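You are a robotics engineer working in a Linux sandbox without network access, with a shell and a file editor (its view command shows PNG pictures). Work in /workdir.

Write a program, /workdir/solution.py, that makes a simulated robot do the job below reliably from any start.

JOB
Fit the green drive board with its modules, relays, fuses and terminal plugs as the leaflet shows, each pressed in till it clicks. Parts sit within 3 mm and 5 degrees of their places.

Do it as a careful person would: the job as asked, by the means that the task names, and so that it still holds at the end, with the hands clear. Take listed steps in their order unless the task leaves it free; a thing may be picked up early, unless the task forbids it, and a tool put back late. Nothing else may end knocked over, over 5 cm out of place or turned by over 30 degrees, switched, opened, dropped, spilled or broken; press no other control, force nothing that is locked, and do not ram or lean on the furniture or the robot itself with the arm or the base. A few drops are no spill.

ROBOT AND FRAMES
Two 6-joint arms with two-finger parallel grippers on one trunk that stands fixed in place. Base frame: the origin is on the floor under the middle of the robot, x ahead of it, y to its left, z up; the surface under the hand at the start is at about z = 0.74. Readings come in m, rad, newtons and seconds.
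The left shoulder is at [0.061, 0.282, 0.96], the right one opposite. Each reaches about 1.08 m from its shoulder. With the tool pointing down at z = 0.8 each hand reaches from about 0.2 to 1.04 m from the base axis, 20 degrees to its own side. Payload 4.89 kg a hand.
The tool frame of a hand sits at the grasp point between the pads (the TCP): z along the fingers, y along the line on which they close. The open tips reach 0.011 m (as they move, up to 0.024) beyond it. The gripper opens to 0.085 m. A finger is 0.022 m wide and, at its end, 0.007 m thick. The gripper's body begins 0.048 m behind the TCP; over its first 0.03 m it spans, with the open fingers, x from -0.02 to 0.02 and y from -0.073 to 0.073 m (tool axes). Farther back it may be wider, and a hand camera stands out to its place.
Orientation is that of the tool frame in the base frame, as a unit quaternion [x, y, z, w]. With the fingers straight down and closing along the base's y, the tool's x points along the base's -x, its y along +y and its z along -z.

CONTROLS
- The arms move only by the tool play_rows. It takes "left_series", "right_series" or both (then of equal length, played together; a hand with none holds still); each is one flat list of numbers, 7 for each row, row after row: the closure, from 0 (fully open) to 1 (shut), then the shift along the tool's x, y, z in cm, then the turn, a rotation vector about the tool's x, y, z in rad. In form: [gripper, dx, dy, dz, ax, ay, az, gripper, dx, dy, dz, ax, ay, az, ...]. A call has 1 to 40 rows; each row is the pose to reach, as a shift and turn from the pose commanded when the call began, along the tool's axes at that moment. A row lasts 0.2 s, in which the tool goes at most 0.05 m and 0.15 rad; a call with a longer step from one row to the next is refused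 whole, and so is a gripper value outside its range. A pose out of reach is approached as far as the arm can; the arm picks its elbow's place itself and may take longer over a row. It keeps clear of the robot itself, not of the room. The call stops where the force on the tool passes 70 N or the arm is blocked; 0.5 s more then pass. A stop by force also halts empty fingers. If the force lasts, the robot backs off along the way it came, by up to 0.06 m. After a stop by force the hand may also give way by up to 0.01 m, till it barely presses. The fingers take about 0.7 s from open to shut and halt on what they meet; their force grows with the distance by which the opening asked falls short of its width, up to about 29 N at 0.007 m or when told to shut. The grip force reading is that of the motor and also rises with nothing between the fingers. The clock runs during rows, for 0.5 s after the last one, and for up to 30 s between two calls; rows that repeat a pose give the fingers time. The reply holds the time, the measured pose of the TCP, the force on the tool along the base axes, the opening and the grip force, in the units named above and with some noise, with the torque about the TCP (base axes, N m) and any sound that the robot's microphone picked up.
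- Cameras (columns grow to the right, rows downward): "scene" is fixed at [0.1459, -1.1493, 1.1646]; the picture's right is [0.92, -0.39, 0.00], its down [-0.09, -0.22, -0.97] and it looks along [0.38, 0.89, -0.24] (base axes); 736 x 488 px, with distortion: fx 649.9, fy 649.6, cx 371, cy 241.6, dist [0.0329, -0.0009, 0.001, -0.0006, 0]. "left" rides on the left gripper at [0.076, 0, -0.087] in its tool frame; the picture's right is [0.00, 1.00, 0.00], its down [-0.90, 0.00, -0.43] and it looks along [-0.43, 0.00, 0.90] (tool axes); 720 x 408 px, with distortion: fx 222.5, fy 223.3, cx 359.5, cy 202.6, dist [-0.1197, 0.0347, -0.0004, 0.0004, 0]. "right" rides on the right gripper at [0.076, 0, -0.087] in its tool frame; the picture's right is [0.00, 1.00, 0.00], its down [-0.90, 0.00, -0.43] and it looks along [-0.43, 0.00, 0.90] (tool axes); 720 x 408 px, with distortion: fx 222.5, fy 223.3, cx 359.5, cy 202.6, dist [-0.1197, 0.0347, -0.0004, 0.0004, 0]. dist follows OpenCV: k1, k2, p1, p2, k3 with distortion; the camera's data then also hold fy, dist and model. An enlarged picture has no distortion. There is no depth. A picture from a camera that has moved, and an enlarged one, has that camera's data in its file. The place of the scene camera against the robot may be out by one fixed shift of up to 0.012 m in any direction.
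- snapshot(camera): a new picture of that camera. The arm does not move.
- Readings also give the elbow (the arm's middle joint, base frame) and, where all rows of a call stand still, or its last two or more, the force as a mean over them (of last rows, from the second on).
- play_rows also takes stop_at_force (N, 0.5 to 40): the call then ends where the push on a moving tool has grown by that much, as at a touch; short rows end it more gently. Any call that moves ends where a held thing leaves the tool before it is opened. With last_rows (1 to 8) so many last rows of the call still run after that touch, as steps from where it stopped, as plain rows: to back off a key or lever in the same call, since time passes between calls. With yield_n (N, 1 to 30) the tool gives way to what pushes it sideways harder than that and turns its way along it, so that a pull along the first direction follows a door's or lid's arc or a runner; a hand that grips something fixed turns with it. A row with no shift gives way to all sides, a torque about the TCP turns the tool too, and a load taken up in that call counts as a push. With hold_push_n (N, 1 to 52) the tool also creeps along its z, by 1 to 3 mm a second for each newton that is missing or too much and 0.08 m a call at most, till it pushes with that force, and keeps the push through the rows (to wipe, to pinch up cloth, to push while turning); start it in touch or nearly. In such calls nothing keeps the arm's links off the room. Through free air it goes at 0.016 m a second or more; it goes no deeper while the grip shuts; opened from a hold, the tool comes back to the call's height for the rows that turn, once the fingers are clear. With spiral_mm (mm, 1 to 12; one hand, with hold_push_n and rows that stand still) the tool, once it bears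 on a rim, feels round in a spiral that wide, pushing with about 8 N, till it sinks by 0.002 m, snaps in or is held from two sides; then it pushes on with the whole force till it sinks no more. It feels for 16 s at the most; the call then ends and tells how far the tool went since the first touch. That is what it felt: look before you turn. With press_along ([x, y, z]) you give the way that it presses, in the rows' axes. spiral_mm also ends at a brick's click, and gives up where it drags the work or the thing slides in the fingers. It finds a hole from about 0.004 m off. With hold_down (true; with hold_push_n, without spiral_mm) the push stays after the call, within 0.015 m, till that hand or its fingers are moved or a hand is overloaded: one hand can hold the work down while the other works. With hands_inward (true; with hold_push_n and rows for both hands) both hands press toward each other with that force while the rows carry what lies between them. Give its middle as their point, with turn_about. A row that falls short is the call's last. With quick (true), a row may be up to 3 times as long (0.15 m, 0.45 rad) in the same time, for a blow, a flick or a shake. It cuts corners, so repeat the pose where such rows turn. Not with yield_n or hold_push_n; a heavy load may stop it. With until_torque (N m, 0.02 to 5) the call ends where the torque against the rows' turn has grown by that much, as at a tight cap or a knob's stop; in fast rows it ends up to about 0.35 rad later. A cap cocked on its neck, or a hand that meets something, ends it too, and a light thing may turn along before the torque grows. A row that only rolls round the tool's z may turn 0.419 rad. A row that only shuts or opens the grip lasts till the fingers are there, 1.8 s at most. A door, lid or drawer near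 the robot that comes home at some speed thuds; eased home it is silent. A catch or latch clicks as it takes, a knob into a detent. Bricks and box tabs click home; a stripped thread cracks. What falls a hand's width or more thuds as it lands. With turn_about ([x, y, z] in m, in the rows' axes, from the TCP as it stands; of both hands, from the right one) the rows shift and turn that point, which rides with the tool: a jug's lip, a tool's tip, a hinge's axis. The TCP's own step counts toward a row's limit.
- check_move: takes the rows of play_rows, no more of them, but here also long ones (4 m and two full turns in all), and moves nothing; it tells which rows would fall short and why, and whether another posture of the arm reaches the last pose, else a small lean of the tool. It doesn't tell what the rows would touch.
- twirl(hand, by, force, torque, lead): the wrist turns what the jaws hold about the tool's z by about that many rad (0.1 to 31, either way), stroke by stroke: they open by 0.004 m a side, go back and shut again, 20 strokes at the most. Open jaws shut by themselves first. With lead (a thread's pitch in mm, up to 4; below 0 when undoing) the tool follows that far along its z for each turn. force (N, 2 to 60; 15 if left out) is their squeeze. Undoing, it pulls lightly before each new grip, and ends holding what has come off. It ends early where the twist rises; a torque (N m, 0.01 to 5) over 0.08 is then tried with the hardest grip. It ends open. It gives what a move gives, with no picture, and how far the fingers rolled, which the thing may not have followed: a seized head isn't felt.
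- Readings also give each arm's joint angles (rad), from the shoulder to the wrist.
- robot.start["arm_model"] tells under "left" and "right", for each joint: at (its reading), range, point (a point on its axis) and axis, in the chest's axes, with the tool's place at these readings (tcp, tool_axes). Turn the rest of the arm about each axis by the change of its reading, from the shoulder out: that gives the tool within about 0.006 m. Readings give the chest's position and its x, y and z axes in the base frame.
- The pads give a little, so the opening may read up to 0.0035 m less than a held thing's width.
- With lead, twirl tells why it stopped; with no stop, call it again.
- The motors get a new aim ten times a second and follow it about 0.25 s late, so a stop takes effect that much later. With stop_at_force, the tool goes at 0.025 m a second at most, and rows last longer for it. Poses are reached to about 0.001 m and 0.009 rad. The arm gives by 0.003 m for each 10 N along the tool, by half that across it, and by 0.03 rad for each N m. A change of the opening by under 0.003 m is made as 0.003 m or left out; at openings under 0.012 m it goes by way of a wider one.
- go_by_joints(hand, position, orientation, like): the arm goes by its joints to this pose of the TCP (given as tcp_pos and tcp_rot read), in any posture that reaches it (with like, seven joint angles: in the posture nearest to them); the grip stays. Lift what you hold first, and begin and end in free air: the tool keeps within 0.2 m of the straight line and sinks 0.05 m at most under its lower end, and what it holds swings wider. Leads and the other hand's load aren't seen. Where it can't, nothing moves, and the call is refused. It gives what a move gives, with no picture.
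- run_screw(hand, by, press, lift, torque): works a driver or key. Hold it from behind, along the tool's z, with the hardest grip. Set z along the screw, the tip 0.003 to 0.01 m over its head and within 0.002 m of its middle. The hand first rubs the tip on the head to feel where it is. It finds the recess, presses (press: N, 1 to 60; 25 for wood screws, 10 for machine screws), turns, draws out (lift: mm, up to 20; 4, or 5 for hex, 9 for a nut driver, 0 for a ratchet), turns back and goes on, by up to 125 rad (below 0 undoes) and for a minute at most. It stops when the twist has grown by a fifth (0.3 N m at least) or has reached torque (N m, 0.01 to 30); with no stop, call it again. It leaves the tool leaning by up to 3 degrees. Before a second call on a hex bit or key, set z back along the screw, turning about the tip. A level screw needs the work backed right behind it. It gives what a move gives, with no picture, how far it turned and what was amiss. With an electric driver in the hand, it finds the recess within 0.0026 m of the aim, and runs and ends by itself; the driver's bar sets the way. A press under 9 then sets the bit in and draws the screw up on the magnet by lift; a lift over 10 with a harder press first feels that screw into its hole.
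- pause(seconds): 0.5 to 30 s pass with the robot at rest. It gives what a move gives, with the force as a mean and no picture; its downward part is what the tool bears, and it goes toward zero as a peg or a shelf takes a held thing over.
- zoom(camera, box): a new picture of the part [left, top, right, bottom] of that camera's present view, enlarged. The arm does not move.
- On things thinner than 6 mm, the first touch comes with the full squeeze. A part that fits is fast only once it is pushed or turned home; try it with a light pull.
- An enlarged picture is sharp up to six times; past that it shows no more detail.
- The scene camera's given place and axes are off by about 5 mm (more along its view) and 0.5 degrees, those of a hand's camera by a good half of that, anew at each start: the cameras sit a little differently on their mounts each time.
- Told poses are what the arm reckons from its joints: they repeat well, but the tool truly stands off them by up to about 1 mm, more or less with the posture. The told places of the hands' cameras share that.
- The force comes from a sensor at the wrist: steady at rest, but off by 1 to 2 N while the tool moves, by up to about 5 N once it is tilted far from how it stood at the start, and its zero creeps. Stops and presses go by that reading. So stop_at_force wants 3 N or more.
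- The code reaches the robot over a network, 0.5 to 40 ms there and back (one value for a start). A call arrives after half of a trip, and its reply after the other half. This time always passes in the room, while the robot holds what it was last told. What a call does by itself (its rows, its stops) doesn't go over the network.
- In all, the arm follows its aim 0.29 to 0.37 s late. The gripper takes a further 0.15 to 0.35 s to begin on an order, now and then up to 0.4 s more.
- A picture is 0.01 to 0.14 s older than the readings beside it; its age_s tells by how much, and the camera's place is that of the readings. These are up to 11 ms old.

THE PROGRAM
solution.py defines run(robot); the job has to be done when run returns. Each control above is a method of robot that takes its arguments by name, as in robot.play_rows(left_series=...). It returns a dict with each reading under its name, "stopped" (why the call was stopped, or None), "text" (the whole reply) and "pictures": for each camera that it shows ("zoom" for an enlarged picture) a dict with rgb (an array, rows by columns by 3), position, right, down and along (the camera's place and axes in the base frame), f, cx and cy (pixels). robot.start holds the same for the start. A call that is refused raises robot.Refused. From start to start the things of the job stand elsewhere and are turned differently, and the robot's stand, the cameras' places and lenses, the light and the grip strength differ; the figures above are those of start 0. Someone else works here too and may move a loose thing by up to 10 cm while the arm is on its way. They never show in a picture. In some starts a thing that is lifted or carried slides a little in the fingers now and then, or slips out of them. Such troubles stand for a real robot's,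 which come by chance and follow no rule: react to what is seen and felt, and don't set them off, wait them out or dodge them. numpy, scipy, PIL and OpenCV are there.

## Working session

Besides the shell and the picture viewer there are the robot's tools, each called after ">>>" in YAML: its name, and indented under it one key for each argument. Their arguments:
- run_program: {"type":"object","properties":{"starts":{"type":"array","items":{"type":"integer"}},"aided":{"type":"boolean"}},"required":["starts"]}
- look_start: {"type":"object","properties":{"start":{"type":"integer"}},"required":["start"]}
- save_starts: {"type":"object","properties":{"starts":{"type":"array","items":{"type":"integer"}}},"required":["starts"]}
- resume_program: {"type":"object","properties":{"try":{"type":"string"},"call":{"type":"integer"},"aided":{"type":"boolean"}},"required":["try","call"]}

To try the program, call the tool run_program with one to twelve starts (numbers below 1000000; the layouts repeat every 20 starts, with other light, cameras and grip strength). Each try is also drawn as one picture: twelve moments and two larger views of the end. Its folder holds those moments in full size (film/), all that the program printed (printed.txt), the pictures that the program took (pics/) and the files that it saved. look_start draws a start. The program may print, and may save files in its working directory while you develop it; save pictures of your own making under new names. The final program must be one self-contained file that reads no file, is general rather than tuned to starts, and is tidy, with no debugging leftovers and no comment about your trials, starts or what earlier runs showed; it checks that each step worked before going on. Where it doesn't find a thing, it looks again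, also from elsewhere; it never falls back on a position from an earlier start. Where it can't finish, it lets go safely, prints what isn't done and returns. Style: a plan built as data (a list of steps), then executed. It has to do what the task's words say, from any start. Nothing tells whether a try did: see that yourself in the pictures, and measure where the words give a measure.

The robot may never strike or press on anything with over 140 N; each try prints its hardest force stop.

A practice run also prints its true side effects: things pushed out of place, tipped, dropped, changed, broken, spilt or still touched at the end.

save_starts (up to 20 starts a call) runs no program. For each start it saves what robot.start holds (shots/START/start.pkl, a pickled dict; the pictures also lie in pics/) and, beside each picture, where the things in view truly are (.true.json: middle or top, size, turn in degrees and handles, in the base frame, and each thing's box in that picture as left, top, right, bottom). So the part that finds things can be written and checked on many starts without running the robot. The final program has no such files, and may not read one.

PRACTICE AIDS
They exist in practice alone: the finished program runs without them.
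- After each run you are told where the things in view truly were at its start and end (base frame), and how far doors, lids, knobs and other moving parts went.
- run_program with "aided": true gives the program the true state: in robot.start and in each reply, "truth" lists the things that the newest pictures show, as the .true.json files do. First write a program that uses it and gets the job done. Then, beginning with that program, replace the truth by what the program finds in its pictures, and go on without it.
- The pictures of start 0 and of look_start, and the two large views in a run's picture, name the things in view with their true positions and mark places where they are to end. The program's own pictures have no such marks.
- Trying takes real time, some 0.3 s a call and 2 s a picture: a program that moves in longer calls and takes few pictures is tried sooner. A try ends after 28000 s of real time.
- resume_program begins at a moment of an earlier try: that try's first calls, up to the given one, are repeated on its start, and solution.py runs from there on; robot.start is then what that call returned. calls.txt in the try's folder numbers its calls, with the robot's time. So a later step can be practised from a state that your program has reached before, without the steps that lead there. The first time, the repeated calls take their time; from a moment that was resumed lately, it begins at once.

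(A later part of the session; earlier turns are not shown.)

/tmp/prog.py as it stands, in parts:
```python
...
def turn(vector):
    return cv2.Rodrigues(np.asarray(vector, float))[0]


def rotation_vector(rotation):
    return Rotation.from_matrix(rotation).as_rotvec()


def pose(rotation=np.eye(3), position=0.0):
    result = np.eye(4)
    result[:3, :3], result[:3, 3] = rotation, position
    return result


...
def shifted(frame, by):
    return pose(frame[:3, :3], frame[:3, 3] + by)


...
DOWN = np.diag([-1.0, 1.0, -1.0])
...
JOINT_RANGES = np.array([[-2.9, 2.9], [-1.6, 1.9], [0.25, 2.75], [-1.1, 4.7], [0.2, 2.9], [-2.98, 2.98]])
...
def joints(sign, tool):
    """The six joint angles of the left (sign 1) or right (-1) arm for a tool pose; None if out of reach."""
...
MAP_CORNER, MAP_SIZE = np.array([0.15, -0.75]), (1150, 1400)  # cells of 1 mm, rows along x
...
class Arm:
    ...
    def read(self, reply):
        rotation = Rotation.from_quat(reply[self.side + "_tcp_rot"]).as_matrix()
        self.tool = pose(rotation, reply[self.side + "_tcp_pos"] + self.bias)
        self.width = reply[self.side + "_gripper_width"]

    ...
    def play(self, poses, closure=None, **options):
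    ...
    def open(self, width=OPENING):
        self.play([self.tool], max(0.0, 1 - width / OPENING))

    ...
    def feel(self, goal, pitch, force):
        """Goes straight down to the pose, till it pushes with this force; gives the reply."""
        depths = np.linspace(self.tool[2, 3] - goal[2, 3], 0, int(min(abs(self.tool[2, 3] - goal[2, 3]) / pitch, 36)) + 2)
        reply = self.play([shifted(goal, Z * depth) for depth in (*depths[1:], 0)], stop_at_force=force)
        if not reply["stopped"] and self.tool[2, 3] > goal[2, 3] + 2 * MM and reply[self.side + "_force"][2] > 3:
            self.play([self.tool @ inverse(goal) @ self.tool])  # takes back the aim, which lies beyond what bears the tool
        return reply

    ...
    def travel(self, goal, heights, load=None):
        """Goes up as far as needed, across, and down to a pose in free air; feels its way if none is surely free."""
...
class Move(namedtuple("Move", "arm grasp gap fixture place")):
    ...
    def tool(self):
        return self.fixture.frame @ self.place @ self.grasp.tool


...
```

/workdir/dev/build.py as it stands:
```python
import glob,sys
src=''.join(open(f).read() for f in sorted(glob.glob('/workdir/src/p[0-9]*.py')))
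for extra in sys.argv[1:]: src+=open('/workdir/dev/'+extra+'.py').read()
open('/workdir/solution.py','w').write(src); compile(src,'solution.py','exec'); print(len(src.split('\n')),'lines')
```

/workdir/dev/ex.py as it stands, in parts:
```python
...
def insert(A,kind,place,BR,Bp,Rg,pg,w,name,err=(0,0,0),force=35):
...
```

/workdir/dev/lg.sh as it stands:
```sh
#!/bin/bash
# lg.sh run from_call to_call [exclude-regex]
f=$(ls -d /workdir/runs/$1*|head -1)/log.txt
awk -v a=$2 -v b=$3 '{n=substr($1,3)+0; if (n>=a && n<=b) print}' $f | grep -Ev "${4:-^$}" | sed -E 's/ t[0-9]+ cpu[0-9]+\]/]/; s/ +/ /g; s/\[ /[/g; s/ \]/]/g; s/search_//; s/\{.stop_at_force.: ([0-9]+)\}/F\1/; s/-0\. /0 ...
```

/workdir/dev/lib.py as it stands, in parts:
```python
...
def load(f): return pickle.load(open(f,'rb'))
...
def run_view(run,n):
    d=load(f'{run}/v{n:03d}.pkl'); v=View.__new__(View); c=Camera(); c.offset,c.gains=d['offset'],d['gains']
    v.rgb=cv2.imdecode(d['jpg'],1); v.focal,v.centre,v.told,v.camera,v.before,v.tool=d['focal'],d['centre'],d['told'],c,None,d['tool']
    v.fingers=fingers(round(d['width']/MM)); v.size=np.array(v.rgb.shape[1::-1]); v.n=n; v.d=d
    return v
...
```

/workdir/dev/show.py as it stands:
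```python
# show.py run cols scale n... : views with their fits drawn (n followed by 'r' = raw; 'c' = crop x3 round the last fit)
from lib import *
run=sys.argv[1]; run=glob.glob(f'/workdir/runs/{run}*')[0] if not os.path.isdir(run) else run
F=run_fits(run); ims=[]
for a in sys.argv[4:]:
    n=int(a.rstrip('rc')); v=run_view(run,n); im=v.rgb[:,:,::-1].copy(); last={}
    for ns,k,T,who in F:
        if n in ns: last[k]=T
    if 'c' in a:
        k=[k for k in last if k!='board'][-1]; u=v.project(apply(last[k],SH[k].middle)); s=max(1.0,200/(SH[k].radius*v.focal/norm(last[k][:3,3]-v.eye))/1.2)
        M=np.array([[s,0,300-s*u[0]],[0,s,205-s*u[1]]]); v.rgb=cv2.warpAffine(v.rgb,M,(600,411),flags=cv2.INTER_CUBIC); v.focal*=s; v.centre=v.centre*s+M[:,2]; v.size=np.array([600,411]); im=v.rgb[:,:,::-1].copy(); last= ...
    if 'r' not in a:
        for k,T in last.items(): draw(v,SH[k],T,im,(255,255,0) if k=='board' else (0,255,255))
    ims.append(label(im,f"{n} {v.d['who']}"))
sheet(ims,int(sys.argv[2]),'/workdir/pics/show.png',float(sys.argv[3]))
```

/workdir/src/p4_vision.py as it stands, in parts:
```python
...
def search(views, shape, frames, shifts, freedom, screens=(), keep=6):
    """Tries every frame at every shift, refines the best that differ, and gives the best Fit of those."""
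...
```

```bash
cd /workdir/dev; python3 - <<'EOF'
from lib import *
import prog
v=run_view('/workdir/runs/017_start5',47)
print(joints(1,v.tool))
prog.JOINT_RANGES[:]=prog.JOINT_RANGES*1.1
for dz in (0,-0.05,0.01): print(joints(1,shifted(v.tool,Z*dz)), joints(1,shifted(v.tool,np.array([0.002,0,dz]))))
import pickle
s=pickle.load(open(glob.glob('/workdir/shots/*/start.pkl')[0],'rb'))
for j in s['arm_model']['left']['joints'] if 'joints' in s['arm_model']['left'] else s['arm_model']['left']: print(j)
EOF
./lg.sh 017_start6 186 250 "search_bench|sightings"
```

```text
None
[0.3148 0.4653 1.8173 2.2842 1.5749 2.982 ] [0.3138 0.4685 1.8119 2.2821 1.5749 2.9809]
[0.3148 0.5501 1.848  2.3997 1.5749 2.982 ] [0.3138 0.553  1.8426 2.3972 1.5749 2.9809]
[0.3148 0.4497 1.8093 2.2606 1.5749 2.982 ] [0.3138 0.453  1.804  2.2586 1.5749 2.9809]
at
range
point
axis
slides
tcp
tool_axes
[c189 v55] inspect near [55] bridge s1165 c0.48 e0.46 p=[599.6 -286.5 740] up=[0 0 1] yaw=131
[c191 v56] inspect near [55, 56] bridge s4270 c0.44 e0.55 p=[597.1 -289 740.6] up=[0 0 1] yaw=-48
[c191 v56] inspect anyhow [55, 56] bridge s2426 c0.40 e0.40 p=[598.5 -290.3 739.3] up=[0.08 0 1] yaw=-52
[c191 v56] find bridge p=[597.1 -289 740] up=[0 0 1] yaw=-48
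[c191 v56] first_move right -> board p=[-17 2 18.5] up=[0 0 1] yaw=0 | w26.0 gap12.0 tip[0 2.4 10.7] z[0 0 -1]
[c194 v57] glance graded [57] s3106 c0.61 e0.81 p=[596.5 -289.3 740] up=[0 0 1] yaw=-48
[c196 v57] rows right 16 F5 [598.4 -287.1 773.6] [0.0, 0.8, 0.8] 0.038 
[c199 v57] rows right 24 {} [597.6 -284.8 842.2] [-0.5, 0.7, -0.1] 0.0 STOP stopped in row 4 (right hand): the held thing left the tool; the commanded pose is now the measured one
[c199 v57] bring RAISED Trouble the part slipped out of the fingers
[c204 v58] inspect near [58] bridge s2020 c0.67 e0.65 p=[596.3 -288.5 740.1] up=[0 -0.01 1] yaw=-48
[c206 v59] inspect near [58, 59] bridge s4463 c0.41 e0.65 p=[596.2 -288.6 741.4] up=[0 -0.01 1] yaw=-48
[c206 v59] find bridge p=[596.2 -288.6 740.1] up=[0 -0.01 1] yaw=-48
[c206 v59] first_move right -> board p=[-17 2 18.5] up=[0 0 1] yaw=0 | w26.0 gap12.0 tip[0 2.4 10.7] z[0 0 -1]
[c209 v60] glance graded [60] s3098 c0.62 e0.81 p=[596.3 -288.9 740.1] up=[0 -0.01 1] yaw=-48
[c211 v60] rows right 15 F5 [598.4 -287.1 773.8] [-0.3, 0.4, 1.0] 0.038 
[c215 v60] rows right 24 {} [579.5 -31.6 843] [0.1, 0.3, 0.0] 0.0 STOP stopped in row 18 (right hand): the held thing left the tool; the commanded pose is now the measured one
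[c215 v60] bring RAISED Trouble the part slipped out of the fingers
[c221 v61] track near [61] board s34259 c0.69 e0.83 p=[570.9 22.5 740] up=[0 0 1] yaw=-87
[c223 v62] track near [62] board s31632 c0.64 e0.81 p=[571 22.4 740] up=[0 0 1] yaw=-87
[c223 v62] find_on_board anyhow [61, 62] bridge s2060 c0.31 e0.39 p=[569.1 -47.7 767.9] up=[-0.03 0.63 0.78] yaw=149
[c227 v64] find_on_board near [63, 64, 61, 62] bridge s5164 c0.32 e0.45 p=[569.9 -47.2 766.1] up=[-0.02 0.56 0.83] yaw=150
[c227 v64] find bridge p=[569.9 -47.2 766.1] up=[-0.02 0.56 0.83] yaw=150
[c227 v64] first_move left -> board p=[-17 2 18.5] up=[0 0 1] yaw=0 | w26.0 gap12.0 tip[0 -2.7 14.6] z[0 -0.34 -0.94]
[c230 v65] glance graded [65] s1129 c0.47 e0.48 p=[570.3 -47.1 766.1] up=[-0.02 0.56 0.83] yaw=150
[c230 v65] glance near [65] bridge s1556 c0.48 e0.60 p=[570.8 -48.7 766.1] up=[-0.02 0.56 0.83] yaw=154
[c232 v65] rows left 10 F5 [576.8 -33.6 799.4] [-0.3, 0.6, 0.1] 0.0384 
[c236 v66] hold 66 s1676 c0.45 e0.68 p=[571.4 39.3 808.1] up=[0.01 -0.01 1] yaw=-87
[c236 v66] measure_hold moved [0.93 0.06 0.66] rot [0.4 0 -0.1]
[c237 v67] track near [67] board s22158 c0.65 e0.86 p=[571.4 22.7 740] up=[0 0 1] yaw=-87
[c239 v67] rows left 9 F5 [579.1 39.6 808.7] [-0.6, 0.2, 0.6] 0.026 
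[c240 v67] rows left 24 F28 [580.4 39.7 800] [1.2, 2.1, -10.7] 0.026 STOP 
[c241 v67] rows left 23 F40 [580.1 39.1 796.5] [-0.3, 0.4, -1.5] 0.026 STOP 
[c244 v68] glance graded [68] s2184 c0.67 e0.69 p=[572.4 39.3 758.5] up=[0 0 1] yaw=-87
[c244 v68] press bridge module R True ========= goal [579.26 39.84 795.702]
[c247 v69] track near [69] board s36459 c0.73 e0.82 p=[569.3 21.9 739.9] up=[0 0 1] yaw=-87
[c249 v70] track near [70] board s32985 c0.64 e0.81 p=[569.7 21.6 740] up=[0 0 1] yaw=-87
```

```bash
cd /workdir; python3 - <<'EOF'
import glob,re
for f in sorted(glob.glob('runs/01[3-7]_*/log.txt')):
    L=open(f).read().split('\n')
    for i,l in enumerate(L):
        if '] press ' in l and '=====' in l:
            rows=[]; j=i-1
            while j>0 and "'stop_at_force': 5}" not in L[j] and '] press ' not in L[j]:
                if 'stop_at_force' in L[j]: rows.insert(0,L[j])
                j-=1
            if len(rows)!=1 or 'snap' not in rows[0]:
                g=float(l.split('goal')[1].strip(' []').split()[2])
                print(f[5:16],re.sub(r' t\d+ cpu\d+','',l.split('===')[0]),'|',' ; '.join('%+.1f %s%s'%(float(re.search(r'\} \[([^\]]*)\]',r).group(1).split()[2])-g,re.findall(r'\[[^\]]*\]',r)[-1],' SNAP' if 'snap' in r else '') for r in rows))
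EOF
python3 - <<'EOF'
import pickle,glob
s=pickle.load(open(glob.glob('/workdir/shots/*/start.pkl')[0],'rb'))
print(s['arm_model']['left']['range'],s['arm_model']['left']['at'])
EOF
```

```text
016_start1/ [c446 v124] press pink fuse (4 A) None  | +8.8 [-0.7, 0.5, 1.6]
016_start1/ [c514 v142] press yellow fuse (20 A) None  | +7.8 [-1.7, 0.4, 3.4]
017_start4/ [c210 v62] press radio module False  | -0.7 [-3.0, 2.6, 0.2] ; -5.1 [-3.8, 3.1, 3.0]
017_start6/ [c244 v68] press bridge module R True  | +4.3 [1.2, 2.1, -10.7] ; +0.8 [-0.3, 0.4, -1.5]
017_start9/ [c511 v131] press orange plug (12 V IN) None  | +7.2 [-0.6, 1.1, 1.5]
[[-2.96706, 2.96706], [-1.65806, 1.95477], [0.0, 0.0], [0.03491, 2.86234], [-1.15192, 4.76475], [-2.96706, 2.96706], [-3.05433, 3.05433]] [-0.01169, 0.3283, 0.0, 1.59715, 1.92545, 1.56923, -0.00908]
```

```bash
cd /workdir; python3 dev/show.py 017_start6 2 0.8 66 67 68 69 
```

```text
(no output)
```

View /workdir/pics/show.png

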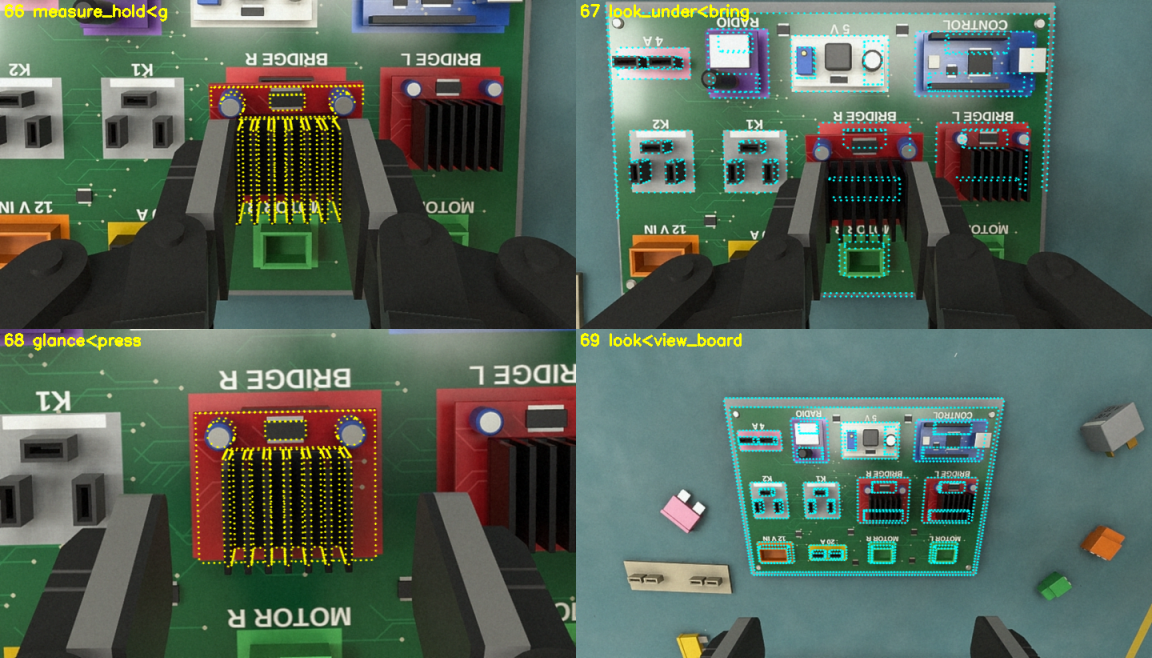

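```bash
cd /workdir/dev; grep -n "RAISED" ../runs/017_start11/log.txt | cut -c1-150; ./lg.sh 017_start11 590 625 "search_bench|sightings"; echo; grep "RAISED" ../runs/017_start4/log.txt | cut -c1-150; ./lg.sh 017_start4 165 232 "search_bench|sightings|inspect"
```

```text
77:[c98 v32 t210 cpu34] inspect RAISED Unseen no loose part of its shape is there
85:[c102 v34 t220 cpu38] inspect RAISED Unseen no loose part of its shape is there
93:[c106 v36 t232 cpu43] inspect RAISED Unseen no loose part of its shape is there
442:[c586 v155 t1302 cpu178] inspect RAISED Unseen nothing of its colour is there
445:[c589 v155 t1344 cpu178] inspect RAISED Trouble the right arm did not get there (stopped in row 8 (right hand): the force on the tool changed by a
446:[c589 v155 t1344 cpu178] find RAISED Trouble the right arm did not get there (stopped in row 8 (right hand): the force on the tool changed by as m
[c592 v155] rows right 24 F8 [585 -219.1 918.3] [0.7, 0.6, 0.1] 0.0849 
[c593 v155] rows right 20 F8 [402.4 -600.8 1079.4] [0.8, 1.0, -0.3] 0.0849 
[c615 v162] track near [162] board s35361 c0.71 e0.78 p=[438.1 96.9 740] up=[0 0 1] yaw=-91
[c617 v163] track near [163] board s35937 c0.70 e0.82 p=[438.1 97.3 740] up=[0 0 1] yaw=-91
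[c617 v163] find_on_board anyhow [162, 163] green plug s15 c-0.49 e0.44 p=[390.8 89.8 765.5] up=[-0.64 -0.17 -0.75] yaw=-82
[c617 v163] find_on_board anyhow [162, 163] green plug s-25 c-0.98 e0.43 p=[491.2 171.9 780.6] up=[0.23 0.37 -0.9] yaw=92
[c620 v164] inspect near [164] green plug s408 c0.66 e0.59 p=[561.1 -79.9 740] up=[0 0 1] yaw=121
[c622 v165] inspect near [164, 165] green plug s1190 c0.64 e0.56 p=[561 -79.8 741.3] up=[0 0 1] yaw=121
[c622 v165] inspect anyhow [164, 165] green plug s1196 c0.64 e0.56 p=[561.1 -80 741.3] up=[-0.01 0 1] yaw=121
[c622 v165] find green plug p=[561 -79.8 740] up=[0 0 1] yaw=121
[c622 v165] first_move right -> board p=[-17 50 18.5] up=[0 0 1] yaw=180 | w15.0 gap12.0 tip[0 0 9.5] z[0 0 -1]

[c54 v19 t118 cpu23] pick RAISED Trouble the fingers did not close on the part as expected
[c97 v29 t214 cpu36] bring RAISED Trouble the part slipped out of the fingers
[c153 v49 t312 cpu45] bring RAISED Trouble there is no room to set the part down as it is held
[c283 v81 t615 cpu87] bring RAISED Trouble the part slipped out of the fingers
[c419 v115 t912 cpu129] bring RAISED Trouble the part slipped out of the fingers
[c493 v134 t1079 cpu146] lower RAISED Trouble the part slipped out of the fingers
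[c165 v51] track near [51] board s33649 c0.70 e0.85 p=[620.4 -139.6 740.1] up=[0 0 1] yaw=-87
[c169 v53] find radio p=[442.5 -247.1 754.3] up=[0 -1 -0.04] yaw=-49
[c169 v53] first_move right -> bench p=[455 -245 740] up=[0 0 1] yaw=0 | w24.0 gap12.0 tip[0 3.4 11.1] z[0 0.82 -0.57]
[c173 v54] glance graded [54] s372 c0.04 e0.55 p=[442.6 -247.5 754.3] up=[0 -1 -0.04] yaw=-49
[c173 v54] glance near [54] radio s881 c0.09 e0.90 p=[441.4 -248.5 754.3] up=[0 -1 -0.04] yaw=-49
[c175 v54] rows right 17 F5 [461 -231.7 769.1] [-0.5, 2.8, -2.4] 0.0359 
[c180 v55] hold 55 s912 c0.69 e0.81 p=[454.6 -244.5 807.9] up=[0 0 1] yaw=-0
[c180 v55] measure_hold moved [-0.15 0.25 -0.11] rot [0 -0.1 0]
[c183 v56] rows right 14 F5 [455.2 -261.2 769.8] [0.7, -0.1, 0.1] 0.0242 
[c184 v56] rows right 9 F3 [454.4 -261.1 763.7] [0.7, 0.1, 0.9] 0.0242 STOP 
[c186 v56] set_down True bench goal [454.737 -261.678 764.893]
[c191 v58] find radio p=[454.2 -245.4 740] up=[0 0 1] yaw=0
[c191 v58] first_move left -> board p=[44 -46 18.5] up=[0 0 1] yaw=0 | w24.0 gap12.0 tip[0 0.4 4.1] z[0 0 -1]
[c196 v59] glance graded [59] s1025 c0.75 e0.80 p=[453.9 -246.1 740] up=[0 0 1] yaw=-0
[c198 v59] rows left 17 F5 [453.8 -245.2 768.4] [0.0, 0.7, -0.1] 0.0363 
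[c202 v60] hold 60 s665 c0.49 e0.71 p=[576.6 -186.5 807.7] up=[0 0 1] yaw=-87
[c202 v60] measure_hold moved [-0.13 -0.03 -0.09] rot [-0.1 0 0]
[c203 v61] track near [61] board s20539 c0.70 e0.86 p=[619.8 -139.5 740.1] up=[0 0 1] yaw=-87
[c205 v61] rows left 9 F5 [577.7 -184.9 800] [-0.3, 0.4, 0.3] 0.0242 
[c206 v61] rows left 23 F28 [577.7 -184.3 786.5] [-3.0, 2.6, 0.2] 0.023 STOP 
[c207 v61] rows left 19 F40 [578.5 -184.4 782.1] [-3.8, 3.1, 3.0] 0.023 STOP 
[c210 v62] glance graded [62] s153 c0.49 e0.20 p=[575.8 -186.2 758.6] up=[0 0 1] yaw=-87
[c210 v62] glance near [62] radio s362 c0.57 e0.34 p=[574.7 -183.7 758.6] up=[0 0 1] yaw=-93
[c210 v62] press radio module False ========= goal [577.263 -185.916 787.231]
[c215 v63] track near [63] board s35111 c0.73 e0.85 p=[620.2 -138.9 740] up=[0 0 1] yaw=-87
[c217 v64] track near [64] board s33473 c0.70 e0.84 p=[620.5 -139.5 740.1] up=[0 0 1] yaw=-87
[c217 v64] find_on_board anyhow [63, 64] radio s1146 c0.44 e0.53 p=[576.4 -187.7 761.9] up=[0.33 -0.1 0.94] yaw=-88
[c221 v66] find_on_board near [65, 66, 63, 64] radio s3145 c0.46 e0.54 p=[577 -187 762.8] up=[0.31 -0.06 0.95] yaw=-86
[c221 v66] find radio p=[577 -187 762.8] up=[0.31 -0.06 0.95] yaw=-86
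[c221 v66] first_move right -> bench p=[470 -200 740] up=[0 0 1] yaw=-80 | w28.0 gap12.0 tip[-0.3 0 5.2] z[-0.26 0 -0.97]
[c224 v67] glance graded [67] s922 c0.83 e0.73 p=[577.1 -186.9 762.8] up=[0.31 -0.06 0.95] yaw=-87
[c226 v67] rows right 12 F5 [579.2 -183.2 790] [0.3, -0.2, -0.1] 0.0398 
[c230 v68] hold 68 s708 c0.74 e0.57 p=[470.3 -199.2 808.5] up=[0 0.01 1] yaw=-80
[c230 v68] measure_hold moved [0.03 -0.09 -0.01] rot [-0.4 0.1 0]
```

```bash
cd /workdir/dev; ./lg.sh 017_start11 580 592 "search_bench"; ./lg.sh 017_start4 135 162 "search_bench|sightings"; cd ..; python3 dev/show.py 017_start4 3 0.6 46 47 48 49 59 60 61 62 65
```

```text
[c581 v153] track near [153] board s35518 c0.70 e0.80 p=[438.3 96.9 740] up=[0 0 1] yaw=-91
[c583 v154] track near [154] board s36045 c0.70 e0.82 p=[438.1 97.2 740.1] up=[0 0 1] yaw=-91
[c586 v155] inspect near [155] green plug s-673 c-1.00 e0.00 p=[678.1 199.2 747.5] up=[0 1 0] yaw=47
[c586 v155] inspect RAISED Unseen nothing of its colour is there
[c588 v155] rows right 24 F8 [737.3 -281.4 903.9] [0.3, 0.1, -0.3] 0.0849 
[c589 v155] rows right 12 F8 [919.1 -206.9 862.7] [2.1, 0.2, -0.8] 0.0849 STOP 
[c589 v155] inspect RAISED Trouble the right arm did not get there (stopped in row 8 (right hand): the force on the tool changed by as much as was asked; the commanded pose now lies on the row's line, as far al
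[c589 v155] find RAISED Trouble the right arm did not get there (stopped in row 8 (right hand): the force on the tool changed by as much as was asked; the commanded pose now lies on the row's line, as far along
[c592 v155] rows right 24 F8 [585 -219.1 918.3] [0.7, 0.6, 0.1] 0.0849 
[c135 v39] rows right 18 F5 [394.3 7.8 765.8] [-0.9, 1.0, 0.3] 0.0328 
[c140 v40] hold 40 s921 c0.75 e0.80 p=[395.3 -19.7 807.7] up=[0 0 1] yaw=-40
[c140 v40] measure_hold moved [-0.19 0.4 -0.13] rot [0 -0.1 -0]
[c141 v41] move_from_hand right -> bench p=[470 -155 740] up=[0 0 1] yaw=-60 | w28.0 gap0.0 tip[-0.7 -0.4 10.8] z[-0.87 0 -0.5]
[c143 v42] hold 42 s903 c0.72 e0.80 p=[470 -154.8 808] up=[0 0 1] yaw=-60
[c143 v42] measure_hold moved [-0.3 -0.07 -0.2] rot [0 -0.2 -0]
[c144 v43] move_from_hand right -> bench p=[410 -245 740] up=[0 0 1] yaw=-60 | w28.0 gap0.0 tip[-1 -0.3 10.9] z[-0.87 0 -0.5]
[c146 v44] hold 44 s918 c0.70 e0.80 p=[410.1 -244.5 808.2] up=[0 0 1] yaw=-60
[c146 v44] measure_hold moved [0.27 -0.16 0.24] rot [0 0.2 -0]
[c147 v45] move_from_hand right -> bench p=[530 -335 740] up=[0 0 1] yaw=-80 | w28.0 gap0.0 tip[-0.7 -0.2 10.8] z[-0.87 0 -0.5]
[c149 v46] hold 46 s961 c0.70 e0.84 p=[530.3 -335.3 807.5] up=[0.01 0 1] yaw=-80
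[c149 v46] measure_hold moved [-0.02 -0.03 0.04] rot [0 -0.1 -0.1]
[c150 v47] move_from_hand right -> bench p=[410 -275 740] up=[0 0 1] yaw=-60 | w28.0 gap0.0 tip[-0.7 -0.2 10.9] z[-0.87 0 -0.5]
[c152 v48] hold 48 s922 c0.71 e0.80 p=[409.9 -275.6 808.4] up=[0 0 1] yaw=-60
[c152 v48] measure_hold moved [-0.24 0.01 -0.13] rot [0 -0.1 -0]
[c153 v49] move_from_hand right -> bench p=[423.8 -250 745.9] up=[0.82 0 0.57] yaw=-20 | w28.0 gap0.0 tip[-0.9 -0.2 11] z[-0.87 0 -0.5]
[c153 v49] bring RAISED Trouble there is no room to set the part down as it is held
[c155 v49] rows right 24 {} [417.9 -284.8 847.4] [-0.2, 2.8, -2.1] 0.0 STOP stopped in row 6 (right hand): the held thing left the tool; the commanded pose is now the measured one
```

View /workdir/pics/show.png

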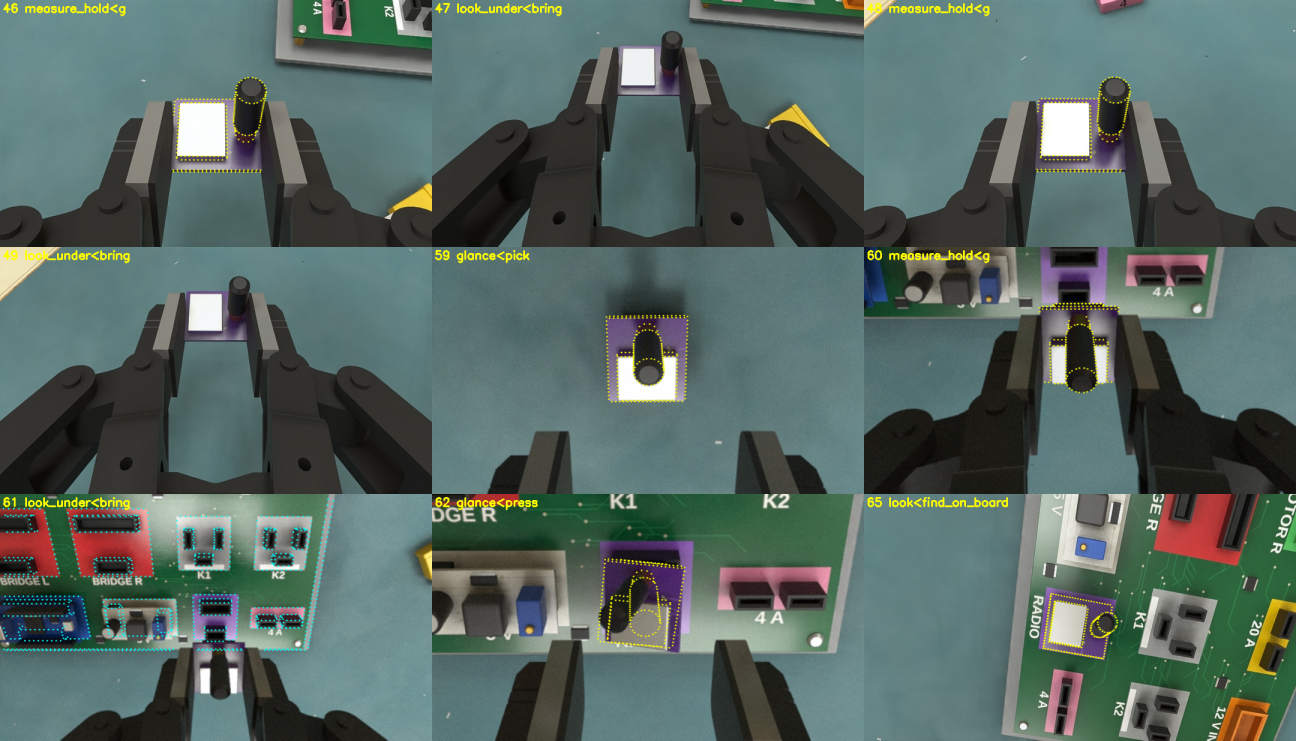

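```bash
cd /workdir; cat src/p5_map.py; python3 - <<'EOF'
import glob,re,numpy as np
rows=[]
for f in sorted(glob.glob('runs/017_*/log.txt')):
    L=open(f).read().split('\n')
    for i,l in enumerate(L):
        if ('] press ' in l or '] set_down ' in l) and 'goal' in l:
            g=np.array(l.split('goal')[1].strip(' []').split(),float); j=i-1
            while "'stop_at_force': 5}" not in L[j]: j-=1
            p=np.array(re.search(r'\} \[([^\]]*)\]',L[j]).group(1).split(),float); side='left' if 'left' in L[j] else 'right'
            rows.append((side=='left','press' in l,*g[:2],*(p-g)[:2],p[2]-g[2]))
r=np.array(rows); np.set_printoptions(precision=2,suppress=True,linewidth=150)
for s in (0,1):
    q=r[(r[:,0]==s)&(r[:,1]==1)]; print(s,len(q),q[:,4:].mean(0),q[:,4:].std(0),np.percentile(np.hypot(q[:,4],q[:,5]),[50,90,100]))
print(r[np.hypot(r[:,4],r[:,5])>0.8])
EOF
```

```text
# ---------------------------------------------------------------- the map of the bench

MAP_CORNER, MAP_SIZE = np.array([0.15, -0.75]), (1150, 1400)  # cells of 1 mm, rows along x
CLUTTER_HEIGHT, BULK_HEIGHT, LEAFLET_HEIGHT, LEAFLET_SLOPE = 38 * MM, 0.12, 0.28, 2.0
CLEARANCE = 1.2 * MM
MARGINS = ((2, 1.5 * MM), (0, 0.7 * MM), (-3, 0.0))  # kept from clutter (in cells) and from known things, widest first


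def cells(points):
    index = np.round((points[..., :2] - MAP_CORNER) / MM).astype(int)
    return np.clip(index[..., 0], 0, MAP_SIZE[0] - 1), np.clip(index[..., 1], 0, MAP_SIZE[1] - 1)


def distance_from(mask):
    return cv2.distanceTransform((~mask).astype("u1"), cv2.DIST_L2, 5) * MM


def run_lengths(mask):
    """How far each cell lies behind the near edge of its patch."""
    count = np.cumsum(mask, axis=0, dtype="f4")
    return (count - np.maximum.accumulate(np.where(mask, 0, count), axis=0)) * MM


def stamp(heights, shape, frame, margin):
    """Raises the heights to the top of the shape, widened by margin."""
    for solid, faces in zip(shape.solids, shape.faces):
        corners = apply(frame, np.vstack([solid.lower, solid.upper]))[:, :2] / MM
        extra = (solid.radius + margin) / MM
        xs, ys = (np.arange(np.ceil(low - extra), high + extra) * MM for low, high in zip(corners.min(0), corners.max(0)))
        points, normals = grid(xs, ys), faces[:, :3] @ frame[:3, :3].T
        room = faces[:, 3] + normals @ frame[:3, 3] + margin * norm(normals[:, :2]) - points @ normals[:, :2].T
        rising = normals[:, 2] >= 0
        top = (room[:, rising] / (normals[rising, 2] + 1e-9)).min(1)
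        inside = top > (room[:, ~rising] / normals[~rising, 2]).max(1)
        where = cells(points[inside])
        heights[where] = np.maximum(heights[where], top[inside] - TABLE)


class Map:
    """Where the bench is bare, and how high things stand elsewhere.

    What is neither bare nor a known thing, given as (shape, frame), is clutter; wide clutter is
    taller, and the deep patches at the back are the leaflets, which lean away from their feet.
    """

    def __init__(self, views, known):
        self.clutter, self.tape = np.ones(MAP_SIZE, bool), np.zeros(MAP_SIZE, "u1")
        self.find_tape(views)
        self.update(views, known)
        _, areas, sizes, _ = cv2.connectedComponentsWithStats(cv2.erode((~self.clutter).astype("u1"), disc(4)))
        bench = distance_from(areas == 1 + sizes[1:, cv2.CC_STAT_AREA].argmax()) < 5 * MM
        bulk = ~bench & (distance_from(distance_from(bench) > 0.028) < 0.036)
        depth = run_lengths(bulk)
        leaflets = (depth + run_lengths(bulk[::-1])[::-1] > 0.12) & (np.arange(MAP_SIZE[0]) > MAP_SIZE[0] * 0.4)[:, None]
        tall = np.where(leaflets, np.minimum(LEAFLET_SLOPE * depth, LEAFLET_HEIGHT), BULK_HEIGHT * bulk)
        self.tall = cv2.dilate(tall.astype("f4"), np.ones((7, 7)))

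    def find_tape(self, views):
        """The marking tape is flat, so it counts as bare bench."""
        yellow = np.zeros(MAP_SIZE, "u1")
        for view in views:
            points = ground(view, MM)
            rgb, seen = view.sample(points, MM)
            yellow[cells(points[seen & (matches(tone_numbers(rgb), "tape") > 0.8)])] = 1
        lines = cv2.HoughLines(cv2.erode(yellow, disc(3)), 1, 0.004, 200)
        if lines is not None:
            distance, angle = lines[0, 0]
            rows, columns = np.ogrid[:MAP_SIZE[0], :MAP_SIZE[1]]
            self.tape[abs(columns * cos(angle) + rows * sin(angle) - distance) < 13] = 1

    def update(self, views, known, own=(), held=()):
        """Takes in views of one moment. What the own things cover counts as bare, what the held cover as unseen."""
        looked, bare = np.zeros((2, *MAP_SIZE), bool)
        for view in views:
            points = ground(view, MM)
            rgb, seen = view.sample(points, MM)
            numbers, pixels = tone_numbers(rgb), view.project(points).astype("f4")

            def covered(things, margin):
                masks = [view.silhouette(*thing, margin * view.focal / norm(thing[1][:3, 3] - view.eye)) for thing in things]
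                return cv2.remap(np.max(masks, axis=0), pixels, None, cv2.INTER_NEAREST) > 0 if masks else False

            tape = (matches(numbers, "tape") > 0.3) & (self.tape[cells(points)] > 0)
            plain = (matches(numbers, "bench") > 0.3) | tape | covered(own, 4 * MM)
            plain = cv2.morphologyEx(plain.astype("u1"), cv2.MORPH_CLOSE, disc(2)) > 0
            seen &= ~np.array(covered([*known, *held], 3 * MM))
            looked[cells(points[seen])] = True
            bare[cells(points[seen & plain])] = True
        footprints = np.zeros(MAP_SIZE, "f4")
        for thing in known:
            stamp(footprints, *thing, 8 * MM)
        self.clutter = np.where(looked, ~bare, self.clutter) & (footprints == 0)

    def heights(self, things, margins):
        """The height over the bench of each cell."""
        growth, margin = margins
        clutter = (cv2.dilate if growth > 0 else cv2.erode)(self.clutter.astype("u1"), disc(abs(growth)))
        heights = np.maximum(self.tall, clutter * np.float32(CLUTTER_HEIGHT))
        for thing in things:
            stamp(heights, *thing, margin)
        return heights


0 44 [ 0.03  0.33 12.03] [0.39 0.41 0.35] [0.59 0.9  1.2 ]
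1 46 [ 0.14  0.09 12.86] [0.44 0.48 0.35] [0.59 1.04 1.41]
[[   1.      1.    508.48  167.15   -0.78   -0.55   12.35]
 [   1.      1.    557.26  183.23    0.54    0.77   12.66]
 [   0.      0.    639.38  -84.88    0.42   -0.72   12.02]
 [   0.      1.    626.2    86.9     0.7     0.5    12.29]
 [   0.      0.    574.89  -91.73    0.81   -0.47    4.45]
 [   1.      1.    392.8   167.92   -0.3     0.88   13.43]
 [   1.      0.    569.    200.03   -0.61   -0.72    5.33]
 [   1.      1.    392.63   53.84   -0.63   -0.54   12.6 ]
 [   1.      0.    637.05   47.49   -0.75    0.31    5.55]
 [   0.      1.    439.5    13.63    0.5    -0.73   12.18]
 [   0.      0.    590.55 -229.17   -0.45   -0.83    5.1 ]
 [   1.      0.    576.79  -70.04   -0.89   -0.06    6.35]
 [   1.      1.    577.26 -185.92    0.44    1.02   12.77]
 [   0.      1.    623.9  -121.73   -0.      0.83   12.13]
 [   0.      0.    612.59 -452.45    0.41    1.15    5.73]
 [   0.      1.    624.67 -175.56    0.83    0.86   12.3 ]
 [   0.      1.    579.33 -227.02   -0.23    0.82   12.29]
 [   0.      1.    669.3  -118.61   -0.8     0.61   11.9 ]
 [   0.      1.    500.48   72.06   -0.58    0.64   11.5 ]
 [   1.      1.    522.05   90.33    0.35   -1.13   12.5 ]
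 [   0.      0.    373.2   -68.11    1.     -0.49    5.23]
 [   1.      1.    575.33  -60.15    0.67   -0.85   13.16]
 [   0.      0.    559.79 -169.08    0.41   -0.72    4.88]
 [   0.      0.    799.22 -170.17    0.68    0.57    5.03]
 [   1.      0.    634.08  210.73    0.92    0.47    5.66]
 [   0.      1.    564.55  -18.16   -0.95    0.66   12.32]
 [   1.      0.    744.82  248.09    1.08    0.21    5.69]
 [   1.      1.    564.43  -64.72   -0.73    0.52   13.02]
 [   1.      0.    660.55  200.56    0.75    0.44    5.66]
 [   0.      0.    689.38 -185.29   -0.78   -0.21   11.04]
 [   0.      1.    660.41  -56.31   -0.41    0.81   11.74]
 [   1.      0.    539.39  204.35    0.31    0.75    5.43]
 [   0.      0.    502.9  -336.14   -0.7     0.44    5.2 ]
 [   1.      0.    568.76  157.1     0.54    0.6     5.83]
 [   0.      1.    661.21   -5.89   -0.31    0.79   11.73]
 [   1.      1.    623.68   71.33    1.02   -0.03   12.49]
 [   1.      0.    507.43   67.69    0.87    0.31    5.6 ]
 [   1.      1.    666.62   11.66    0.28    0.84   12.88]
 [   1.      0.    459.63  177.4    -0.33   -1.4     6.03]
 [   0.      0.    428.11 -156.19    1.09    0.59    5.3 ]
 [   1.      0.    486.05   88.19    0.85   -0.09    6.02]
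 [   1.      1.    618.04  -65.73    0.96    0.43   13.2 ]
 [   1.      0.    591.94  143.98    0.16    0.82    5.37]
 [   1.      0.    688.5  -235.41    0.7     0.51   12.46]
 [   0.      0.    496.95  219.99    1.15   -0.19    5.49]
 [   1.      1.    663.33 -165.93    1.37    0.33   12.02]
 [   0.      0.    795.78 -293.45   -0.48    0.85    4.82]
 [   0.      1.    663.28   -7.7    -0.08    1.     12.1 ]
 [   1.      0.    631.57  134.22    1.23   -0.12    6.02]]
```

```bash
cd /workdir; cat dev/x_small.py | head -60; cat > dev/x_err.py <<'EOF'


def run(robot):
    np.set_printoptions(precision=2, suppress=True, linewidth=200)
    for side, y in (("right", -0.1), ("left", 0.1)):
        arm = Arm(robot, side)
        H = np.zeros(MAP_SIZE, "f4")
        other = Arm(robot, "left" if side == "right" else "right")
        if side == "right": other.travel(other.park, H)
        else: arm.read(robot.pause(seconds=0.5))
        def err(goal): return np.r_[(arm.tool[:3, 3] - goal[:3, 3]) * 1e3, rotation_vector(arm.tool[:3, :3] @ goal[:3, :3].T) * 1e3]
        def raw(rows, **k): arm.read(robot.play_rows(**{side + "_series": [float(x) for x in rows]}, **k))
        for x, yaw in ((0.55, 0.3), (0.68, -1.2), (0.45, 1.5)):
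            goal = pose(turn(yaw * Z) @ DOWN, (x, y, 0.9))
            arm.travel(goal, H); print(side, "travel", err(goal))
            for k in range(2): raw([0] * 7); print("   still", err(goal))
            for k in range(3): arm.play([goal] * 2); print("   again", err(goal))
            for k in range(2):
                goal = shifted(goal, -0.02 * Z); arm.feel(goal, 0.005, 5); print("   feel ", err(goal))
                arm.play([goal] * 2); print("   again", err(goal))
            for k in range(3):
                goal = shifted(goal, -0.006 * Z); raw([0, 0, 0, 0.15, 0, 0, 0, 0, 0, 0, 0.3, 0, 0, 0, 0, 0, 0, 0.45, 0, 0, 0, 0, 0, 0, 0.6, 0, 0, 0], stop_at_force=20); print("   raw dn", err(goal))
        arm.travel(arm.park, H)
EOF
python3 dev/build.py x_err
```

```text
def run(robot):
    arm=Arm(robot,'right'); H=np.zeros(MAP_SIZE,'f4')
    for lean in (0,0.8):
        T=pose(turn(0.5*Z)@turn(lean*Y)@DOWN,(0.6,-0.25,0.93)); arm.travel(T,H); cmd=T.copy()
        def go(d,n=3,tag='',rot=(0,0,0),**k):
            nonlocal cmd
            new=pose(turn(rot)@cmd[:3,:3],cmd[:3,3]+np.array(d)*MM); row=inverse(cmd)@new; cmd=new
            r=robot.play_rows(right_series=[0.0,*map(float,row[:3,3]*100),*map(float,rotation_vector(row[:3,:3]))]*n,**k); arm.read(r)
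            print(f"{tag:4} {str(d):14} cmd {((cmd[:3,3]-T[:3,3])*1e3).round(1)} err {((arm.tool[:3,3]-cmd[:3,3])*1e3).round(2)} rot {(rotation_vector(arm.tool[:3,:3]@cmd[:3,:3].T)*1e3).round(1)}")
        go((0,0,0)); go((0,0,0),8)
        for d in [(0.3,0,0)]*4+[(-0.3,0,0)]*4+[(0,0.5,0),(0,-0.5,0),(0,0,0.5),(0,0,-0.5),(0,0,20),(0,0,-20),(0,0,-20),(0,0,20),(20,0,0),(-20,0,0),(0,20,0),(0,-20,0),(0,0,20),(0,0,-20),(0,0,-3),(0,0,-3)]: go(d)
1825 lines
```

>>> run_program:
  starts: [4]
  aided: true

```text
start 4: the program ran to its end; ended at 133 s after 84 calls; force stops 0; side effects: none; picture: runs/018_start4/film.png
truly, at the start (base frame, m): drive board middle [0.62, -0.139, 0.754], turned -87.0 degrees; bridge module middle [0.476, 0.053, 0.753], turned -99.0 degrees; bridge module middle [0.615, -0.526, 0.753], turned 38.0 degrees; controller module middle [0.807, 0.142, 0.749], turned 20.0 degrees; converter module middle [0.535, -0.47, 0.75], turned -57.0 degrees; radio module middle [0.393, -0.001, 0.749], turned 86.0 degrees; grey relay middle [0.704, 0.068, 0.753], turned 63.0 degrees; grey relay middle [0.63, -0.433, 0.753], turned -129.0 degrees; yellow fuse middle [0.621, -0.335, 0.744], turned 127.0 degrees; pink fuse middle [0.361, -0.15, 0.744], turned 50.0 degrees; green terminal plug middle [0.742, -0.269, 0.747], turned 73.0 degrees; green terminal plug middle [0.768, -0.342, 0.747], turned 87.0 degrees; orange terminal plug middle [0.636, 0.098, 0.747], turned 25.0 degrees; black post sleeve middle [0.69, 0.275, 0.759], turned -90.0 degrees; brass thumb nut middle [0.62, 0.275, 0.747], turned -90.0 degrees; gearbox frame middle [0.655, 0.445, 0.796], turned -90.0 degrees
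truly, at the end (base frame, m): drive board middle [0.62, -0.139, 0.754], turned -87.0 degrees; bridge module middle [0.476, 0.053, 0.753], turned -99.0 degrees; bridge module middle [0.615, -0.526, 0.753], turned 38.0 degrees; controller module middle [0.807, 0.142, 0.749], turned 20.0 degrees; converter module middle [0.535, -0.47, 0.75], turned -57.0 degrees; radio module middle [0.393, -0.001, 0.749], turned 86.0 degrees; grey relay middle [0.704, 0.068, 0.753], turned 63.0 degrees; grey relay middle [0.63, -0.433, 0.753], turned -129.0 degrees; yellow fuse middle [0.621, -0.335, 0.744], turned 127.0 degrees; pink fuse middle [0.361, -0.15, 0.744], turned 50.0 degrees; green terminal plug middle [0.742, -0.269, 0.747], turned 73.0 degrees; green terminal plug middle [0.768, -0.342, 0.747], turned 87.0 degrees; orange terminal plug middle [0.636, 0.098, 0.747], turned 25.0 degrees; blue bearing bridge middle [0.545, 0.445, 0.755], turned -90.0 degrees; black banana plug middle [0.578, -0.715, 0.747], turned -90.0 degrees; bridge rest middle [0.545, 0.445, 0.746], turned -90.0 degrees
-0.55  0.05  0.5  -5.04 -3.82 -0.97]
right travel [-0.25  0.15  0.1  -4.29 -1.26  1.47]
   still [-0.25  0.15  0.1  -4.29 -1.26  1.47]
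   still [-0.25  0.15  0.1  -4.29 -1.26  1.47]
   again [-0.15  0.15  0.1   1.56  4.19  1.47]
   again [ 0.55 -0.55 -0.9  -4.29 -1.26  1.47]
   again [-0.15  0.35  0.2   8.38 -3.13  1.47]
   feel  [ 0.05  0.15  0.5  -4.29 -1.26  1.47]
   again [-0.05  0.05 -0.6   3.03  5.55 -7.01]
   feel  [ 0.15 -0.15  0.3  -4.29 -1.26  1.47]
   again [ 0.25 -0.05  0.4  -4.29 -1.26  1.47]
   raw dn [ 0.25 -0.25  0.2  -4.29 -1.26  1.47]
   raw dn [ 0.35 -0.05  0.2  -4.29 -1.26  1.47]
   raw dn [ 0.35 -0.25 -0.1  -4.29 -1.26  1.47]
left travel [-0.35  0.2  -0.5   2.58 -3.66 -4.89]
   still [-0.25  0.2  -0.5   2.58 -3.66 -4.89]
   still [-0.25  0.2  -0.5   2.58 -3.66 -4.89]
   again [-0.15  0.3  -0.6  -2.58  3.66  3.32]
   again [ 0.45 -0.7   0.2   2.58 -3.66  3.32]
   again [-0.35  0.3   0.5  -4.25  1.38 -4.89]
   feel  [ 0.15 -0.3  -0.3   2.28 -1.68  3.32]
   again [ 0.15 -0.2  -0.1   2.28 -1.68  3.32]
   feel  [-0.25  0.3   0.5  -2.87  5.63 -4.89]
   again [-0.35  0.2  -0.6   1.98  0.3   1.04]
   raw dn [-0.35  0.2   0.    0.    0.    1.04]
   raw dn [0.05 0.   0.2  1.98 0.3  1.04]
   raw dn [-0.45  0.1  -0.3   1.98  0.3   1.04]
left travel [ 1.05  0.6  -0.2  -3.3   2.26 -2.62]
   still [ 1.05  0.6  -0.2  -3.3   2.26 -2.62]
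   still [ 1.05  0.6  -0.2  -3.3   2.26 -2.62]
   again [-0.05 -0.1   0.7   3.82 -5.04  6.24]
   again [ 0.05 -0.1  -0.2  -3.3   2.26 -2.62]
   again [ 0.05 -0.1  -0.1  -3.3   2.26 -2.62]
   feel  [-0.25  0.   -0.2   3.82 -5.04 -2.62]
   again [-0.15  0.1  -0.1  -3.3   2.26  6.24]
   feel  [ 0.05 -0.2   0.6   3.82 -5.04 -2.62]
   again [ 0.05 -0.1  -0.7  -3.3   2.26 -2.62]
   raw dn [ 0.15 -0.1  -0.5  -3.3   2.26 -2.62]
   raw dn [ 0.05 -0.1  -0.2  -3.3   2.26 -2.62]
   raw dn [ 0.05 -0.1  -0.8  -3.3   2.26 -2.62]
left travel [-0.05 -0.5   0.1  -2.73  2.93 -1.36]
   still [-0.05 -0.5   0.1  -2.73  2.93 -1.36]
   still [-0.05 -0.5   0.1  -2.73  2.93 -1.36]
   again [-0.05 -0.5   0.1  -2.73  2.93 -1.36]
   again [ 0.15  0.9   0.4   4.19 -1.56  8.58]
   again [-0.15 -0.4  -0.9   4.19 -1.56 -1.36]
   feel  [ 0.25 -0.2   0.5  -2.73  2.93 -1.36]
   again [-0.45  0.7  -0.5  -2.73  2.93 -1.36]
   feel  [ 0.65 -0.2   0.4   2.73 -2.93 -1.36]
   again [-0.85 -0.3  -0.6   2.73 -2.93 -1.36]
   raw dn [-0.55 -0.1   0.2   2.73 -2.93 -1.36]
   raw dn [-0.55  0.1   0.1   1.26 -4.29 -1.36]
   raw dn [-0.35 -0.1  -0.1   2.73 -2.93 -1.36]
```

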